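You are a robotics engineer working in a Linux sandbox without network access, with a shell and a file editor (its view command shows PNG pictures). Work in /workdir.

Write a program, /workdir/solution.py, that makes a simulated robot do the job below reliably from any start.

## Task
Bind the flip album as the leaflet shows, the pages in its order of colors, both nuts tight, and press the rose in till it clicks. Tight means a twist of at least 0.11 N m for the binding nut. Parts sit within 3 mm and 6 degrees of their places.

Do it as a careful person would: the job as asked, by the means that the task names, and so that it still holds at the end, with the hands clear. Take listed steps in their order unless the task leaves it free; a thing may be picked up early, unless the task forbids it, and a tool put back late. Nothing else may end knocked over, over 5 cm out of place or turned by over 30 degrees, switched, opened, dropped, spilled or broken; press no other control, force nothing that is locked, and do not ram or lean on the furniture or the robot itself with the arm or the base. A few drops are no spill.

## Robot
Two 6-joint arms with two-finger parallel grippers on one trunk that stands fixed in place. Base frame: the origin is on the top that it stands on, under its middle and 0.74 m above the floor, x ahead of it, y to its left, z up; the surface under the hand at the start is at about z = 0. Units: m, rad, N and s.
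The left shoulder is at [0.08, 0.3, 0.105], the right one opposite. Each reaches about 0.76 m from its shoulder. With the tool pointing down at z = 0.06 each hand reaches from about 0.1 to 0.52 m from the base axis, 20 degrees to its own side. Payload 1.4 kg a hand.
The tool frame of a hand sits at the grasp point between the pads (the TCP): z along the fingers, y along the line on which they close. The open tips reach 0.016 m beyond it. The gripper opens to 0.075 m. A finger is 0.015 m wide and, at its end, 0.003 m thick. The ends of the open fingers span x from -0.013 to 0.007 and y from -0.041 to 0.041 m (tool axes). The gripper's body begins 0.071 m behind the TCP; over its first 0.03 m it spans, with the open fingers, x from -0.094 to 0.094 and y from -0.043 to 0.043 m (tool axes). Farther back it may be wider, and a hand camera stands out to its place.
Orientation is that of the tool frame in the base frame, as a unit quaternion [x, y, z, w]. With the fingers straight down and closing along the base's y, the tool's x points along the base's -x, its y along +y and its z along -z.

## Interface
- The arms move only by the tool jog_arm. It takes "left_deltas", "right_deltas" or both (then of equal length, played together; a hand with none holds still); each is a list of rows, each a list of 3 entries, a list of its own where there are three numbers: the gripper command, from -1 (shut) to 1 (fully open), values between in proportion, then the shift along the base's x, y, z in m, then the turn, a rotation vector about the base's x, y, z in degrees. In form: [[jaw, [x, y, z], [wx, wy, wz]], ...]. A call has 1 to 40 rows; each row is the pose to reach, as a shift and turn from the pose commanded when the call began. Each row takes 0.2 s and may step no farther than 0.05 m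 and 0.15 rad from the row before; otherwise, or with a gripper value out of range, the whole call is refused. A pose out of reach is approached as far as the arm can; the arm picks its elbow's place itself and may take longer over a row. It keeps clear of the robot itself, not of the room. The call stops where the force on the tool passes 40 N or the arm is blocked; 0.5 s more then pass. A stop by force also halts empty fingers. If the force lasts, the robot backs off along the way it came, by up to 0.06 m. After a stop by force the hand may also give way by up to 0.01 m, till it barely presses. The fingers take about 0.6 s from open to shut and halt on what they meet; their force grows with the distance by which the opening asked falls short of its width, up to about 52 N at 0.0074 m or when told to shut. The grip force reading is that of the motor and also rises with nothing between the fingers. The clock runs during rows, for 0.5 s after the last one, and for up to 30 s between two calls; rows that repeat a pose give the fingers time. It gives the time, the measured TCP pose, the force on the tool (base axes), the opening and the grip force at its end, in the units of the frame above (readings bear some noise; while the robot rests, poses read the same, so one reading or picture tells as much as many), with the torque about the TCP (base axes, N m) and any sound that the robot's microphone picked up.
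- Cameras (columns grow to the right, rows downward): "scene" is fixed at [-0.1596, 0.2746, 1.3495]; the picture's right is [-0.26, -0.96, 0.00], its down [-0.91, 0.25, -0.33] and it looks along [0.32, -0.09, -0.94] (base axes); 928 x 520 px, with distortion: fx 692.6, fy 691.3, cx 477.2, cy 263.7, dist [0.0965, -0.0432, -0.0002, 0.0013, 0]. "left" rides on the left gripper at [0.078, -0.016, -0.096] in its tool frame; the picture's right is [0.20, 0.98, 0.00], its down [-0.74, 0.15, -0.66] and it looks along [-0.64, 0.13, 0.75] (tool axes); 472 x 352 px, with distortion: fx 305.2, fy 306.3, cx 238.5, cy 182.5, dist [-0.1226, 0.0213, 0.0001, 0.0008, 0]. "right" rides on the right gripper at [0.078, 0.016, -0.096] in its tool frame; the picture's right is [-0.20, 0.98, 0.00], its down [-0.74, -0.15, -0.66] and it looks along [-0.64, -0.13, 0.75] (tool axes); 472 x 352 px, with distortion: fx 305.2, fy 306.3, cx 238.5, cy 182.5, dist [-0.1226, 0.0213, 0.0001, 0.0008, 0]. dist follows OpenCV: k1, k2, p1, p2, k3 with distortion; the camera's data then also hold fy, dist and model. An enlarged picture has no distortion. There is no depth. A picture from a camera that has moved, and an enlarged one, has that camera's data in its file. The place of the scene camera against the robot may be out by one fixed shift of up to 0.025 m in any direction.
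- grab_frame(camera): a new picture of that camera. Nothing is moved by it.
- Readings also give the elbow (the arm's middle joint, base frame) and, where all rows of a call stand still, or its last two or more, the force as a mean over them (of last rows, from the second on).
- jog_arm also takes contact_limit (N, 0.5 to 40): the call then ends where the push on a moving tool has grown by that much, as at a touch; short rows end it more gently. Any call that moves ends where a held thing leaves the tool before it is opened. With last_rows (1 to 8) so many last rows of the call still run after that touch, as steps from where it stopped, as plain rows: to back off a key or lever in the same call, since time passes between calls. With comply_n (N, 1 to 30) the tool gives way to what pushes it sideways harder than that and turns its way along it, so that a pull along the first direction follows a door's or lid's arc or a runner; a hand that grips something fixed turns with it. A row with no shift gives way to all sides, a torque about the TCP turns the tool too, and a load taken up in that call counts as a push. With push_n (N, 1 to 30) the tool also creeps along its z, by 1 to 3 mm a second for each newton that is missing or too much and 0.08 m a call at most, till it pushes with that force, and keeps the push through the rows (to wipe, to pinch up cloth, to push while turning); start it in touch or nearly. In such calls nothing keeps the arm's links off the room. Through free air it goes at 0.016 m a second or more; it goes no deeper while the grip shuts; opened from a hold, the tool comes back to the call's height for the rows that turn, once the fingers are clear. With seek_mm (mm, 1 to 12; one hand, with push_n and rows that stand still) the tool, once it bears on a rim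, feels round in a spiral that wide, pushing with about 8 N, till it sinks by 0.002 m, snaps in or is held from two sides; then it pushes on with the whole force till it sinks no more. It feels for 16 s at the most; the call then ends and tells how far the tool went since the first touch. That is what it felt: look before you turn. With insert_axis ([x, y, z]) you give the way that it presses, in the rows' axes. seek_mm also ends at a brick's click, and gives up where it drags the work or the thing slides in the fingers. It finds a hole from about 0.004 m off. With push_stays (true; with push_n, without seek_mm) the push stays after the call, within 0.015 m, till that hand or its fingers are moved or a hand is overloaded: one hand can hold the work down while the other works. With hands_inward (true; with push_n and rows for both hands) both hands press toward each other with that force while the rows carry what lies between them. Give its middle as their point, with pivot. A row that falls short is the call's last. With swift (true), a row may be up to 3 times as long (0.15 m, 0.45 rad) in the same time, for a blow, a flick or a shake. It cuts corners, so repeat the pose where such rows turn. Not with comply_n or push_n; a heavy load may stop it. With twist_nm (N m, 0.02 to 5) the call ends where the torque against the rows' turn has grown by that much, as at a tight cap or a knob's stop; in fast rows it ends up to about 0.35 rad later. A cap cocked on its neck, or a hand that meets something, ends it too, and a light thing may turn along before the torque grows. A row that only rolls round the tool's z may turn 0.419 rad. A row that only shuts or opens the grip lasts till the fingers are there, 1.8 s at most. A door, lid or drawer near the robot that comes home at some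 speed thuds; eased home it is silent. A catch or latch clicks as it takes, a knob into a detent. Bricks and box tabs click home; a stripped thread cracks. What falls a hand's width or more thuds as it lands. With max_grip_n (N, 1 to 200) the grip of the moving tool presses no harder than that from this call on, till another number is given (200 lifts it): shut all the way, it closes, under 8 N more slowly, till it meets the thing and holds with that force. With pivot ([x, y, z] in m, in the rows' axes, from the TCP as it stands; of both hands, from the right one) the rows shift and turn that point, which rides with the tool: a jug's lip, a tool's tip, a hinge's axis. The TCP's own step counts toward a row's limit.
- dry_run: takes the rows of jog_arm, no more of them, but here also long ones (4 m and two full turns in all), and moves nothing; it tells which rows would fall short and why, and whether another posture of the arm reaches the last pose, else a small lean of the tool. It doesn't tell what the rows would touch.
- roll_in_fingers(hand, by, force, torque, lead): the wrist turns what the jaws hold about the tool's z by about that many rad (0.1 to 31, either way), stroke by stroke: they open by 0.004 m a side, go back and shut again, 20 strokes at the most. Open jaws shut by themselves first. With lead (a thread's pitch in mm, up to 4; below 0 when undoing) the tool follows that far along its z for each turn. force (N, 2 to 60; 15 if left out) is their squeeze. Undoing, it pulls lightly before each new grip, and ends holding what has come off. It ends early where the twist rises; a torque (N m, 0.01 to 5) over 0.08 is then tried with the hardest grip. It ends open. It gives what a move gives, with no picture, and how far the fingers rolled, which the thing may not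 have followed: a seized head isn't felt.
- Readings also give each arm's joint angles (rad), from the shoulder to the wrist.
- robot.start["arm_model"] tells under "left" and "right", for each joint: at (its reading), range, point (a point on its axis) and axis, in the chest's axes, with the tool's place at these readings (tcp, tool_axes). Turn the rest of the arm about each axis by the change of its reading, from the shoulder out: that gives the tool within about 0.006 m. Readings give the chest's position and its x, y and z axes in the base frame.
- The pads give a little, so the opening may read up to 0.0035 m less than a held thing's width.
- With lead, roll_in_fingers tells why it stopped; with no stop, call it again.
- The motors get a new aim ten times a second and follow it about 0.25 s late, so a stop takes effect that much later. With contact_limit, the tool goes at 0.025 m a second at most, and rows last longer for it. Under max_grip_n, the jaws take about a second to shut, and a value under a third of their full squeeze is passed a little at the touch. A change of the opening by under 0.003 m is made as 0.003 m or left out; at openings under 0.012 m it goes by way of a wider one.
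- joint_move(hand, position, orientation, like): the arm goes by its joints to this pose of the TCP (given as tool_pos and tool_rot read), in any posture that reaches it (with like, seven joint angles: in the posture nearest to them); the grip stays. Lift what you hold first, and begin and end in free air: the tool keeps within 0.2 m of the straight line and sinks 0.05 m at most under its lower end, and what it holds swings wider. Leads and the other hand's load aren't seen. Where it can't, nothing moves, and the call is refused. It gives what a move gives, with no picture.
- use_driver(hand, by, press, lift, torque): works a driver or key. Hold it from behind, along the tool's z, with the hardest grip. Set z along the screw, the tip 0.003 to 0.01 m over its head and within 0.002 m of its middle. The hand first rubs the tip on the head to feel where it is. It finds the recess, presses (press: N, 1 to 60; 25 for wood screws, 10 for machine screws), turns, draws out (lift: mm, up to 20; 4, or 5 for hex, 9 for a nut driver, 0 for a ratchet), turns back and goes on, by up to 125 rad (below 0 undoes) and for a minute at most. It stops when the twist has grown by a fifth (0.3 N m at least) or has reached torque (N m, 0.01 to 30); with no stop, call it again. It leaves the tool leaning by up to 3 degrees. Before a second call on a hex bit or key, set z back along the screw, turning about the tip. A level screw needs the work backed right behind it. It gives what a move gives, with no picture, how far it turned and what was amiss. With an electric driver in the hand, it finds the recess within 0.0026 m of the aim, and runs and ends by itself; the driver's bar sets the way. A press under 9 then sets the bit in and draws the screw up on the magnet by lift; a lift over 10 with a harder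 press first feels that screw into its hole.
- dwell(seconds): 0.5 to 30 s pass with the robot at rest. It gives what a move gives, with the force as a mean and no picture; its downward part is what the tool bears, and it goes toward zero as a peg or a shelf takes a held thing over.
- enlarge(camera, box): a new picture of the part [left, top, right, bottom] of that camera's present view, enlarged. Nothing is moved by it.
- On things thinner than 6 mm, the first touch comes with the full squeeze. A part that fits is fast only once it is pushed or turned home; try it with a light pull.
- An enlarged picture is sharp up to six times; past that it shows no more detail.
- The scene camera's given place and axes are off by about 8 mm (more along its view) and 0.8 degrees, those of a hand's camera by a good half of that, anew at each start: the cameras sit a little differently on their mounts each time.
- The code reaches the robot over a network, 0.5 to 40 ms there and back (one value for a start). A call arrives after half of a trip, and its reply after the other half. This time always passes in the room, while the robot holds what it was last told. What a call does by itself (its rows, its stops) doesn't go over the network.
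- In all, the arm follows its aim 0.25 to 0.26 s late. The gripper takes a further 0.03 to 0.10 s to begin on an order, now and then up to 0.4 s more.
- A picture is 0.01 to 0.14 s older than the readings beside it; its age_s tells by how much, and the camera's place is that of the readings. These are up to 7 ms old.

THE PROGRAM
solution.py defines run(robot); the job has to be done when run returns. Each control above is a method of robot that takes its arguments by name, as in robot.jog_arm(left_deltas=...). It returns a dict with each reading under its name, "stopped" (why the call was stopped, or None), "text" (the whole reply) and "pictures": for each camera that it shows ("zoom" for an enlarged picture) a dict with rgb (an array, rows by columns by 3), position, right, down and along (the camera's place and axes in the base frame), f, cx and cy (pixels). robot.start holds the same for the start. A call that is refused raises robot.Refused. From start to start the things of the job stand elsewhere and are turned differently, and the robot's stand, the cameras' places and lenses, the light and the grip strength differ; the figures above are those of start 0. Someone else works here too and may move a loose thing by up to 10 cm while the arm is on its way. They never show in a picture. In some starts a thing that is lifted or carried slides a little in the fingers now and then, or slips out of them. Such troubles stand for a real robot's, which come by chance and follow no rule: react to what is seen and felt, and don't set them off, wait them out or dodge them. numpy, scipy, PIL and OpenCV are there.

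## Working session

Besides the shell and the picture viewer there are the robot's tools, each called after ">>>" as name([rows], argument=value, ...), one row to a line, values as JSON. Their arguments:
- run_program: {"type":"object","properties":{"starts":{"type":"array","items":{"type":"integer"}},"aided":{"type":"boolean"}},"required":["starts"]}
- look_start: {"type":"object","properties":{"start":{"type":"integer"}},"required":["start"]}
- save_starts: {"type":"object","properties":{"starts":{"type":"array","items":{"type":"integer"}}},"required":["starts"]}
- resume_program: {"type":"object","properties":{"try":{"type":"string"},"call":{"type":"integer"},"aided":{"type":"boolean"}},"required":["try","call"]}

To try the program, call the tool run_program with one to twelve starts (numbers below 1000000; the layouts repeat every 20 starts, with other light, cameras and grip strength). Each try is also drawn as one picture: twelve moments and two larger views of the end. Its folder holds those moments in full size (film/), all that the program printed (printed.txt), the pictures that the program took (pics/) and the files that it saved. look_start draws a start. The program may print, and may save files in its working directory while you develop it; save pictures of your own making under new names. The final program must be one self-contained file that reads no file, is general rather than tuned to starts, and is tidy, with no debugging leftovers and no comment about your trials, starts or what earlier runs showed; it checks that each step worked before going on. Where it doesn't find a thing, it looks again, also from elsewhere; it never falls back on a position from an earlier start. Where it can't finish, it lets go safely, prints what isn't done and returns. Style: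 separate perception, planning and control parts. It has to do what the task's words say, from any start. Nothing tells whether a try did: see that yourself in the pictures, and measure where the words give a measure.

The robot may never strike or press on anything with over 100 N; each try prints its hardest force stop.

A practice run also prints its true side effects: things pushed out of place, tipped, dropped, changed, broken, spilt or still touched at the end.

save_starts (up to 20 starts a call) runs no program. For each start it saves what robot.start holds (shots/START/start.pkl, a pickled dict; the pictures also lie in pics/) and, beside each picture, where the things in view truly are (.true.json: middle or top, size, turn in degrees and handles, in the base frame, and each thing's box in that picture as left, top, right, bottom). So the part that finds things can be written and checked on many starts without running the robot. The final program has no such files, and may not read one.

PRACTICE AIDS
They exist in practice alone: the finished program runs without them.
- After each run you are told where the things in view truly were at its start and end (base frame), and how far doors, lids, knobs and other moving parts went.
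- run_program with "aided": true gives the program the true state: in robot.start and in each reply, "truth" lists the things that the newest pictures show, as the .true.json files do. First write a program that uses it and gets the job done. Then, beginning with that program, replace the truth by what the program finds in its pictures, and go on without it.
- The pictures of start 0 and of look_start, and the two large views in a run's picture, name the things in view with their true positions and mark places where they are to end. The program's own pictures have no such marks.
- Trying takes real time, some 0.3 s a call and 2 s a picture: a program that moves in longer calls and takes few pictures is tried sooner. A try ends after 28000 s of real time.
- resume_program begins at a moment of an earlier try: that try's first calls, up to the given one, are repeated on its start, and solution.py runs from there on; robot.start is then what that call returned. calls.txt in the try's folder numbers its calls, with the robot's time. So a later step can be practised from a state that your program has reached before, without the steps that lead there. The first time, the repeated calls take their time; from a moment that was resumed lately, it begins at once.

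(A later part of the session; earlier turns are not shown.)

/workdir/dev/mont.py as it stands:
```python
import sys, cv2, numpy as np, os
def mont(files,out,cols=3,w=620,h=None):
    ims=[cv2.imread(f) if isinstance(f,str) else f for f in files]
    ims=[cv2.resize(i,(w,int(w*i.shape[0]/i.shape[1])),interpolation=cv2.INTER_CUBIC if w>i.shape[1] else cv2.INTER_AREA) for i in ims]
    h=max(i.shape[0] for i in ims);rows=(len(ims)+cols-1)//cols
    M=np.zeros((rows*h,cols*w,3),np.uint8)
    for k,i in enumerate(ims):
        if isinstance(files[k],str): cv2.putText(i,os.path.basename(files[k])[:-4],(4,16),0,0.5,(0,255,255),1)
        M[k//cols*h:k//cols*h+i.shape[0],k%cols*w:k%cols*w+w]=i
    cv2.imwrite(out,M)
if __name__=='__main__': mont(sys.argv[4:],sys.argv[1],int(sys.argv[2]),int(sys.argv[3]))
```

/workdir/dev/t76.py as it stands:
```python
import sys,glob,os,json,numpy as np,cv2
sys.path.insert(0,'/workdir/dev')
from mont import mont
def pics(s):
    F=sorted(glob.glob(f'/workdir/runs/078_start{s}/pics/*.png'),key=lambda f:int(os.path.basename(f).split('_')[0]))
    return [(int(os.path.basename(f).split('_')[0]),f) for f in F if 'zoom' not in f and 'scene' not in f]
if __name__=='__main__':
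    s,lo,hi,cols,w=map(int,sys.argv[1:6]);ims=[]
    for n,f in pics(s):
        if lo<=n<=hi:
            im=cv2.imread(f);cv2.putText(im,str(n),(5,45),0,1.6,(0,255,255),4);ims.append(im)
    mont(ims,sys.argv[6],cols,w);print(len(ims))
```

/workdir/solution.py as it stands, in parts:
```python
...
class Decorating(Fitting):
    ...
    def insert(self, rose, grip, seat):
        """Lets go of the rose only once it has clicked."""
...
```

>>> run_program(starts=[416,417,418,419,420,421,422,423], aided=false)

```text
start 416: the program ran to its end; ended at 1357 s after 1030 calls; force stops 0; side effects: none; picture: runs/079_start416/film.png
truly, at the start (base frame, m): back cover middle [0.262, 0.189, 0.033], turned -143.0 degrees; spacer strip middle [0.435, 0.256, 0.017], turned 0.0 degrees; album page middle [0.34, -0.019, 0.019], turned -90.0 degrees; spacer strip middle [0.435, 0.213, 0.017], turned 0.0 degrees; album page middle [0.254, 0.351, 0.019], turned -90.0 degrees; spacer strip middle [0.435, 0.17, 0.017], turned 0.0 degrees; album page middle [0.426, -0.019, 0.019], turned -90.0 degrees; spacer strip middle [0.435, 0.127, 0.017], turned 0.0 degrees; album page middle [0.426, 0.351, 0.019], turned -90.0 degrees; spacer strip middle [0.435, 0.084, 0.017], turned 0.0 degrees; album page middle [0.254, -0.019, 0.017], turned -90.0 degrees; front cover middle [0.34, 0.355, 0.017], turned -90.0 degrees; binding nut middle [0.283, -0.182, 0.015], turned -130.0 degrees; binding nut middle [0.354, -0.193, 0.015], turned 125.0 degrees; paper rose middle [0.48, 0.43, 0.016], turned 75.0 degrees; page rest middle [0.34, 0.355, 0.011], turned -90.0 degrees
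truly, at the end (base frame, m): back cover middle [0.271, 0.172, 0.033], turned -133.0 degrees; spacer strip middle [0.286, 0.158, 0.012], turned -133.0 degrees; album page middle [0.268, 0.169, 0.017], turned -133.0 degrees; spacer strip middle [0.285, 0.158, 0.019], turned -133.0 degrees; album page middle [0.268, 0.169, 0.024], turned -133.0 degrees; spacer strip middle [0.285, 0.158, 0.026], turned -133.0 degrees; album page middle [0.268, 0.169, 0.031], turned -133.0 degrees; spacer strip middle [0.286, 0.158, 0.033], turned -133.0 degrees; album page middle [0.268, 0.169, 0.038], turned -133.0 degrees; spacer strip middle [0.286, 0.159, 0.04], turned -133.0 degrees; album page middle [0.269, 0.169, 0.043], turned -133.0 degrees; front cover middle [0.271, 0.172, 0.047], turned -133.0 degrees; binding nut middle [0.316, 0.191, 0.058], turned 114.0 degrees; binding nut middle [0.255, 0.125, 0.058], turned 3.0 degrees; paper rose middle [0.237, 0.15, 0.055], turned -23.0 degrees; page rest middle [0.34, 0.355, 0.011], turned -90.0 degrees
The album is bound, both nuts are tight and the rose has clicked in.

start 417: the program ran to its end; ended at 1155 s after 901 calls; force stops 0; side effects: none; picture: runs/079_start417/film.png
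truly, at the start (base frame, m): back cover middle [0.252, 0.233, 0.033], turned 12.0 degrees; spacer strip middle [0.441, 0.311, 0.017], turned 1.0 degrees; album page middle [0.348, 0.035, 0.019], turned -89.0 degrees; spacer strip middle [0.441, 0.268, 0.017], turned 1.0 degrees; album page middle [0.259, 0.405, 0.019], turned -89.0 degrees; spacer strip middle [0.442, 0.225, 0.017], turned 1.0 degrees; album page middle [0.434, 0.036, 0.019], turned -89.0 degrees; spacer strip middle [0.442, 0.182, 0.017], turned 1.0 degrees; album page middle [0.431, 0.406, 0.019], turned -89.0 degrees; spacer strip middle [0.442, 0.139, 0.017], turned 1.0 degrees; album page middle [0.262, 0.035, 0.017], turned -89.0 degrees; front cover middle [0.345, 0.409, 0.017], turned -89.0 degrees; binding nut middle [0.423, -0.174, 0.009], turned 105.0 degrees; binding nut middle [0.241, -0.129, 0.015], turned -78.0 degrees; paper rose middle [0.239, 0.565, 0.016], turned -29.0 degrees; spacer rest middle [0.442, 0.225, 0.011], turned -89.0 degrees
truly, at the end (base frame, m): back cover middle [0.271, 0.224, 0.033], turned -120.0 degrees; spacer strip middle [0.289, 0.213, 0.012], turned -121.0 degrees; album page middle [0.269, 0.22, 0.017], turned -120.0 degrees; spacer strip middle [0.289, 0.213, 0.019], turned -121.0 degrees; album page middle [0.269, 0.22, 0.024], turned -120.0 degrees; spacer strip middle [0.289, 0.214, 0.026], turned -120.0 degrees; album page middle [0.269, 0.221, 0.031], turned -121.0 degrees; album page middle [0.269, 0.221, 0.038], turned -120.0 degrees; spacer strip middle [0.288, 0.214, 0.04], turned -121.0 degrees; album page middle [0.269, 0.221, 0.043], turned -120.0 degrees; front cover middle [0.272, 0.224, 0.047], turned -120.0 degrees; binding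 nut middle [0.266, 0.175, 0.058], turned -3.0 degrees; binding nut middle [0.311, 0.253, 0.058], turned 149.0 degrees; paper rose middle [0.243, 0.194, 0.055], turned 152.0 degrees; spacer rest middle [0.442, 0.225, 0.011], turned -89.0 degrees; project board middle [0.482, 0.225, 0.003], turned -89.0 degrees
The album is bound, both nuts are tight and the rose has clicked in.

start 418: the program ran to its end; ended at 1207 s after 1647 calls; force stops 0; side effects: none; picture: runs/079_start418/film.png
truly, at the start (base frame, m): back cover middle [0.193, 0.064, 0.033], turned -11.0 degrees; spacer strip middle [0.385, 0.206, 0.017], turned 0.0 degrees; album page middle [0.29, -0.069, 0.019], turned -90.0 degrees; spacer strip middle [0.385, 0.163, 0.017], turned 0.0 degrees; album page middle [0.204, 0.301, 0.019], turned -90.0 degrees; spacer strip middle [0.385, 0.12, 0.017], turned 0.0 degrees; album page middle [0.376, -0.069, 0.019], turned -90.0 degrees; spacer strip middle [0.385, 0.077, 0.017], turned 0.0 degrees; album page middle [0.376, 0.301, 0.019], turned -90.0 degrees; spacer strip middle [0.385, 0.034, 0.017], turned 0.0 degrees; album page middle [0.204, -0.069, 0.017], turned -90.0 degrees; front cover middle [0.29, 0.305, 0.017], turned -90.0 degrees; binding nut middle [0.088, -0.106, 0.009], turned -121.0 degrees; binding nut middle [0.402, -0.269, 0.015], turned -54.0 degrees; page rest middle [0.29, 0.305, 0.011], turned -90.0 degrees; spacer rest middle [0.385, 0.12, 0.011], turned -90.0 degrees
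truly, at the end (base frame, m): back cover middle [0.21, 0.124, 0.033], turned -145.0 degrees; spacer strip middle [0.222, 0.108, 0.012], turned -145.0 degrees; album page middle [0.207, 0.123, 0.017], turned -145.0 degrees; spacer strip middle [0.222, 0.108, 0.019], turned -145.0 degrees; album page middle [0.208, 0.123, 0.024], turned -145.0 degrees; spacer strip middle [0.222, 0.108, 0.026], turned -145.0 degrees; album page middle [0.208, 0.122, 0.031], turned -146.0 degrees; spacer strip middle [0.221, 0.108, 0.033], turned -145.0 degrees; album page middle [0.207, 0.122, 0.038], turned -146.0 degrees; spacer strip middle [0.222, 0.108, 0.04], turned -145.0 degrees; album page middle [0.207, 0.123, 0.043], turned -145.0 degrees; front cover middle [0.211, 0.125, 0.047], turned -145.0 degrees; binding nut middle [0.259, 0.133, 0.058], turned -121.0 degrees; binding nut middle [0.185, 0.082, 0.058], turned 178.0 degrees; paper rose middle [0.172, 0.11, 0.055], turned 12.0 degrees; page rest middle [0.29, 0.305, 0.011], turned -90.0 degrees
The album is bound, both nuts are tight and the rose has clicked in.

start 419: the program ran to its end; ended at 1551 s after 1190 calls; force stops 0; side effects: none; picture: runs/079_start419/film.png
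truly, at the start (base frame, m): back cover middle [0.259, 0.071, 0.033], turned -64.0 degrees; spacer strip middle [0.432, 0.158, 0.017], turned -1.0 degrees; album page middle [0.332, -0.115, 0.019], turned -91.0 degrees; spacer strip middle [0.431, 0.115, 0.017], turned -1.0 degrees; album page middle [0.252, 0.256, 0.019], turned -91.0 degrees; spacer strip middle [0.43, 0.072, 0.017], turned -1.0 degrees; album page middle [0.418, -0.116, 0.019], turned -91.0 degrees; spacer strip middle [0.43, 0.029, 0.017], turned -1.0 degrees; album page middle [0.424, 0.254, 0.019], turned -91.0 degrees; spacer strip middle [0.429, -0.014, 0.017], turned -1.0 degrees; album page middle [0.246, -0.114, 0.017], turned -91.0 degrees; front cover middle [0.338, 0.259, 0.017], turned -91.0 degrees; binding nut middle [0.376, -0.261, 0.015], turned 9.0 degrees; binding nut middle [0.213, -0.282, 0.015], turned 14.0 degrees; paper rose middle [0.214, 0.413, 0.016], turned -35.0 degrees; page rest middle [0.338, 0.259, 0.011], turned -91.0 degrees
truly, at the end (base frame, m): back cover middle [0.27, 0.081, 0.033], turned -143.0 degrees; spacer strip middle [0.283, 0.065, 0.012], turned -143.0 degrees; album page middle [0.267, 0.079, 0.017], turned -143.0 degrees; spacer strip middle [0.283, 0.065, 0.019], turned -144.0 degrees; album page middle [0.268, 0.078, 0.024], turned -143.0 degrees; spacer strip middle [0.283, 0.065, 0.026], turned -143.0 degrees; album page middle [0.268, 0.079, 0.031], turned -144.0 degrees; spacer strip middle [0.283, 0.066, 0.033], turned -144.0 degrees; album page middle [0.267, 0.079, 0.038], turned -144.0 degrees; spacer strip middle [0.282, 0.065, 0.04], turned -144.0 degrees; album page middle [0.267, 0.079, 0.043], turned -144.0 degrees; front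 cover middle [0.271, 0.082, 0.047], turned -143.0 degrees; binding nut middle [0.246, 0.038, 0.058], turned -95.0 degrees; binding nut middle [0.318, 0.092, 0.058], turned -46.0 degrees; paper rose middle [0.233, 0.066, 0.055], turned 138.0 degrees; page rest middle [0.338, 0.259, 0.011], turned -91.0 degrees
The album is bound, both nuts are tight and the rose has clicked in.

start 420: the program ran to its end; ended at 1310 s after 1049 calls; force stops 0; side effects: none; picture: runs/079_start420/film.png
truly, at the start (base frame, m): back cover middle [0.164, 0.191, 0.031], turned 152.0 degrees; spacer strip middle [0.435, 0.306, 0.017], turned 0.0 degrees; album page middle [0.34, 0.031, 0.019], turned -90.0 degrees; spacer strip middle [0.435, 0.263, 0.017], turned 0.0 degrees; album page middle [0.254, 0.401, 0.019], turned -90.0 degrees; spacer strip middle [0.435, 0.22, 0.017], turned 0.0 degrees; album page middle [0.426, 0.031, 0.019], turned -90.0 degrees; spacer strip middle [0.435, 0.177, 0.017], turned 0.0 degrees; album page middle [0.426, 0.401, 0.019], turned -90.0 degrees; spacer strip middle [0.435, 0.134, 0.017], turned 0.0 degrees; album page middle [0.254, 0.031, 0.017], turned -90.0 degrees; front cover middle [0.34, 0.405, 0.017], turned -90.0 degrees; binding nut middle [0.365, -0.126, 0.015], turned -45.0 degrees; binding nut middle [0.336, -0.183, 0.01], turned 19.0 degrees; paper rose middle [0.207, 0.57, 0.016], turned 97.0 degrees; spacer rest middle [0.435, 0.22, 0.011], turned -90.0 degrees
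truly, at the end (base frame, m): back cover middle [0.272, 0.223, 0.033], turned -117.0 degrees; spacer strip middle [0.289, 0.214, 0.012], turned -117.0 degrees; album page middle [0.27, 0.22, 0.017], turned -117.0 degrees; spacer strip middle [0.289, 0.214, 0.019], turned -117.0 degrees; album page middle [0.27, 0.22, 0.024], turned -117.0 degrees; spacer strip middle [0.29, 0.215, 0.026], turned -117.0 degrees; album page middle [0.27, 0.22, 0.031], turned -118.0 degrees; spacer strip middle [0.289, 0.215, 0.033], turned -117.0 degrees; album page middle [0.27, 0.22, 0.038], turned -117.0 degrees; spacer strip middle [0.29, 0.215, 0.04], turned -117.0 degrees; album page middle [0.27, 0.22, 0.043], turned -117.0 degrees; front cover middle [0.272, 0.224, 0.047], turned -117.0 degrees; binding nut middle [0.31, 0.254, 0.058], turned 15.0 degrees; binding nut middle [0.269, 0.174, 0.058], turned 44.0 degrees; paper rose middle [0.245, 0.193, 0.055], turned -43.0 degrees; spacer rest middle [0.435, 0.22, 0.011], turned -90.0 degrees
The album is bound, both nuts are tight and the rose has clicked in.

start 421: the program ran to its end; ended at 1219 s after 963 calls; force stops 0; side effects: none; picture: runs/079_start421/film.png
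truly, at the start (base frame, m): back cover middle [0.273, 0.188, 0.033], turned -81.0 degrees; spacer strip middle [0.435, 0.249, 0.017], turned -1.0 degrees; album page middle [0.335, -0.024, 0.019], turned -91.0 degrees; spacer strip middle [0.434, 0.206, 0.017], turned -1.0 degrees; album page middle [0.256, 0.347, 0.019], turned -91.0 degrees; spacer strip middle [0.433, 0.163, 0.017], turned -1.0 degrees; album page middle [0.421, -0.026, 0.019], turned -91.0 degrees; spacer strip middle [0.433, 0.12, 0.017], turned -1.0 degrees; album page middle [0.428, 0.344, 0.019], turned -91.0 degrees; spacer strip middle [0.432, 0.077, 0.017], turned -1.0 degrees; album page middle [0.249, -0.023, 0.017], turned -91.0 degrees; front cover middle [0.342, 0.35, 0.017], turned -91.0 degrees; binding nut middle [0.368, -0.17, 0.015], turned 46.0 degrees; binding nut middle [0.204, -0.192, 0.015], turned -62.0 degrees; paper rose middle [0.387, 0.513, 0.016], turned -135.0 degrees; page rest middle [0.342, 0.35, 0.011], turned -91.0 degrees
truly, at the end (base frame, m): back cover middle [0.257, 0.162, 0.033], turned -134.0 degrees; spacer strip middle [0.272, 0.147, 0.012], turned -134.0 degrees; album page middle [0.254, 0.159, 0.017], turned -134.0 degrees; spacer strip middle [0.272, 0.147, 0.019], turned -134.0 degrees; album page middle [0.254, 0.159, 0.024], turned -134.0 degrees; spacer strip middle [0.272, 0.148, 0.026], turned -134.0 degrees; album page middle [0.254, 0.159, 0.031], turned -135.0 degrees; spacer strip middle [0.272, 0.148, 0.033], turned -134.0 degrees; album page middle [0.254, 0.159, 0.038], turned -134.0 degrees; spacer strip middle [0.271, 0.148, 0.04], turned -134.0 degrees; album page middle [0.254, 0.16, 0.043], turned -134.0 degrees; front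 cover middle [0.257, 0.162, 0.047], turned -134.0 degrees; binding nut middle [0.24, 0.116, 0.058], turned -26.0 degrees; binding nut middle [0.303, 0.18, 0.058], turned 168.0 degrees; paper rose middle [0.222, 0.141, 0.055], turned 58.0 degrees; page rest middle [0.342, 0.35, 0.011], turned -91.0 degrees
The album is bound, both nuts are tight and the rose has clicked in.

start 422: the program ran to its end; ended at 1195 s after 957 calls; force stops 0; side effects: none; picture: runs/079_start422/film.png
truly, at the start (base frame, m): back cover middle [0.233, 0.209, 0.033], turned -174.0 degrees; spacer strip middle [0.426, 0.26, 0.017], turned 1.0 degrees; album page middle [0.336, -0.016, 0.019], turned -89.0 degrees; spacer strip middle [0.426, 0.217, 0.017], turned 1.0 degrees; album page middle [0.243, 0.352, 0.019], turned -89.0 degrees; spacer strip middle [0.427, 0.174, 0.017], turned 1.0 degrees; album page middle [0.422, -0.015, 0.019], turned -89.0 degrees; spacer strip middle [0.428, 0.131, 0.017], turned 1.0 degrees; album page middle [0.415, 0.355, 0.019], turned -89.0 degrees; spacer strip middle [0.429, 0.088, 0.017], turned 1.0 degrees; album page middle [0.25, -0.018, 0.017], turned -89.0 degrees; front cover middle [0.329, 0.358, 0.017], turned -89.0 degrees; binding nut middle [0.213, -0.184, 0.015], turned 172.0 degrees; binding nut middle [0.157, -0.075, 0.009], turned 24.0 degrees; paper rose middle [0.19, 0.487, 0.016], turned -40.0 degrees; page rest middle [0.329, 0.358, 0.011], turned -89.0 degrees
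truly, at the end (base frame, m): back cover middle [0.265, 0.171, 0.033], turned -131.0 degrees; spacer strip middle [0.28, 0.157, 0.012], turned -131.0 degrees; album page middle [0.261, 0.168, 0.017], turned -131.0 degrees; spacer strip middle [0.28, 0.158, 0.019], turned -131.0 degrees; album page middle [0.262, 0.168, 0.024], turned -131.0 degrees; album page middle [0.262, 0.169, 0.031], turned -132.0 degrees; spacer strip middle [0.28, 0.158, 0.033], turned -131.0 degrees; album page middle [0.262, 0.169, 0.038], turned -131.0 degrees; spacer strip middle [0.28, 0.158, 0.04], turned -132.0 degrees; album page middle [0.262, 0.169, 0.043], turned -131.0 degrees; front cover middle [0.265, 0.171, 0.047], turned -131.0 degrees; binding nut middle [0.25, 0.124, 0.058], turned 22.0 degrees; binding nut middle [0.31, 0.192, 0.058], turned -64.0 degrees; paper rose middle [0.231, 0.148, 0.055], turned 146.0 degrees; page rest middle [0.329, 0.358, 0.011], turned -89.0 degrees; spacer rest middle [0.427, 0.17, 0.011], turned -89.0 degrees
The album is bound, both nuts are tight and the rose has clicked in.

start 423: the program ran to its end; ended at 1268 s after 996 calls; force stops 0; side effects: none; picture: runs/079_start423/film.png
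truly, at the start (base frame, m): spacer strip middle [0.431, 0.252, 0.017], turned 0.0 degrees; spacer strip middle [0.431, 0.209, 0.017], turned 0.0 degrees; album page middle [0.251, 0.347, 0.019], turned -90.0 degrees; spacer strip middle [0.431, 0.166, 0.017], turned 0.0 degrees; album page middle [0.421, -0.023, 0.019], turned -90.0 degrees; spacer strip middle [0.431, 0.123, 0.017], turned 0.0 degrees; album page middle [0.423, 0.347, 0.019], turned -90.0 degrees; spacer strip middle [0.431, 0.08, 0.017], turned 0.0 degrees; album page middle [0.249, -0.023, 0.017], turned -90.0 degrees; front cover middle [0.337, 0.351, 0.017], turned -90.0 degrees; binding nut middle [0.271, -0.162, 0.015], turned -56.0 degrees; binding nut middle [0.189, -0.178, 0.015], turned 178.0 degrees; paper rose middle [0.332, 0.437, 0.016], turned 60.0 degrees; page rest middle [0.337, 0.351, 0.011], turned -90.0 degrees; spacer rest middle [0.431, 0.166, 0.011], turned -90.0 degrees; project board middle [0.471, 0.165, 0.003], turned -90.0 degrees
truly, at the end (base frame, m): back cover middle [0.268, 0.167, 0.033], turned -123.0 degrees; spacer strip middle [0.285, 0.156, 0.012], turned -123.0 degrees; album page middle [0.266, 0.164, 0.017], turned -123.0 degrees; spacer strip middle [0.286, 0.156, 0.019], turned -123.0 degrees; album page middle [0.266, 0.164, 0.024], turned -123.0 degrees; spacer strip middle [0.285, 0.156, 0.026], turned -123.0 degrees; album page middle [0.266, 0.164, 0.031], turned -123.0 degrees; spacer strip middle [0.285, 0.157, 0.033], turned -124.0 degrees; album page middle [0.266, 0.164, 0.038], turned -123.0 degrees; spacer strip middle [0.285, 0.157, 0.04], turned -123.0 degrees; album page middle [0.266, 0.165, 0.043], turned -123.0 degrees; front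 cover middle [0.268, 0.168, 0.047], turned -123.0 degrees; binding nut middle [0.26, 0.119, 0.058], turned -112.0 degrees; binding nut middle [0.31, 0.194, 0.058], turned 43.0 degrees; paper rose middle [0.238, 0.14, 0.055], turned -73.0 degrees; page rest middle [0.337, 0.351, 0.011], turned -90.0 degrees
The album is bound, both nuts are tight and the rose has clicked in.
```

```bash
cd /workdir; cmp solution.py runs/079_start423/solution.py && echo same; python3 - <<'EOF'
import sys,glob,os,cv2
sys.path.insert(0,'/workdir/dev')
from mont import mont
ims=[]
for s in range(416,424):
    f=sorted(glob.glob(f'/workdir/runs/079_start{s}/pics/*_left.png'),key=lambda f:int(os.path.basename(f).split('_')[0]))[-1]
    im=cv2.imread(f);cv2.putText(im,str(s),(5,25),0,.8,(0,255,255),2);ims.append(im)
mont(ims,'/workdir/v/a.png',4,400)
EOF
sed -i 's/078_start/07[89]_start/' dev/t76.py; for s in $(seq 416 423); do python3 dev/t76.py $s 118 3000 16 112 v/s$s.png; done
```

```text
same
134
111
122
148
126
115
118
125
```

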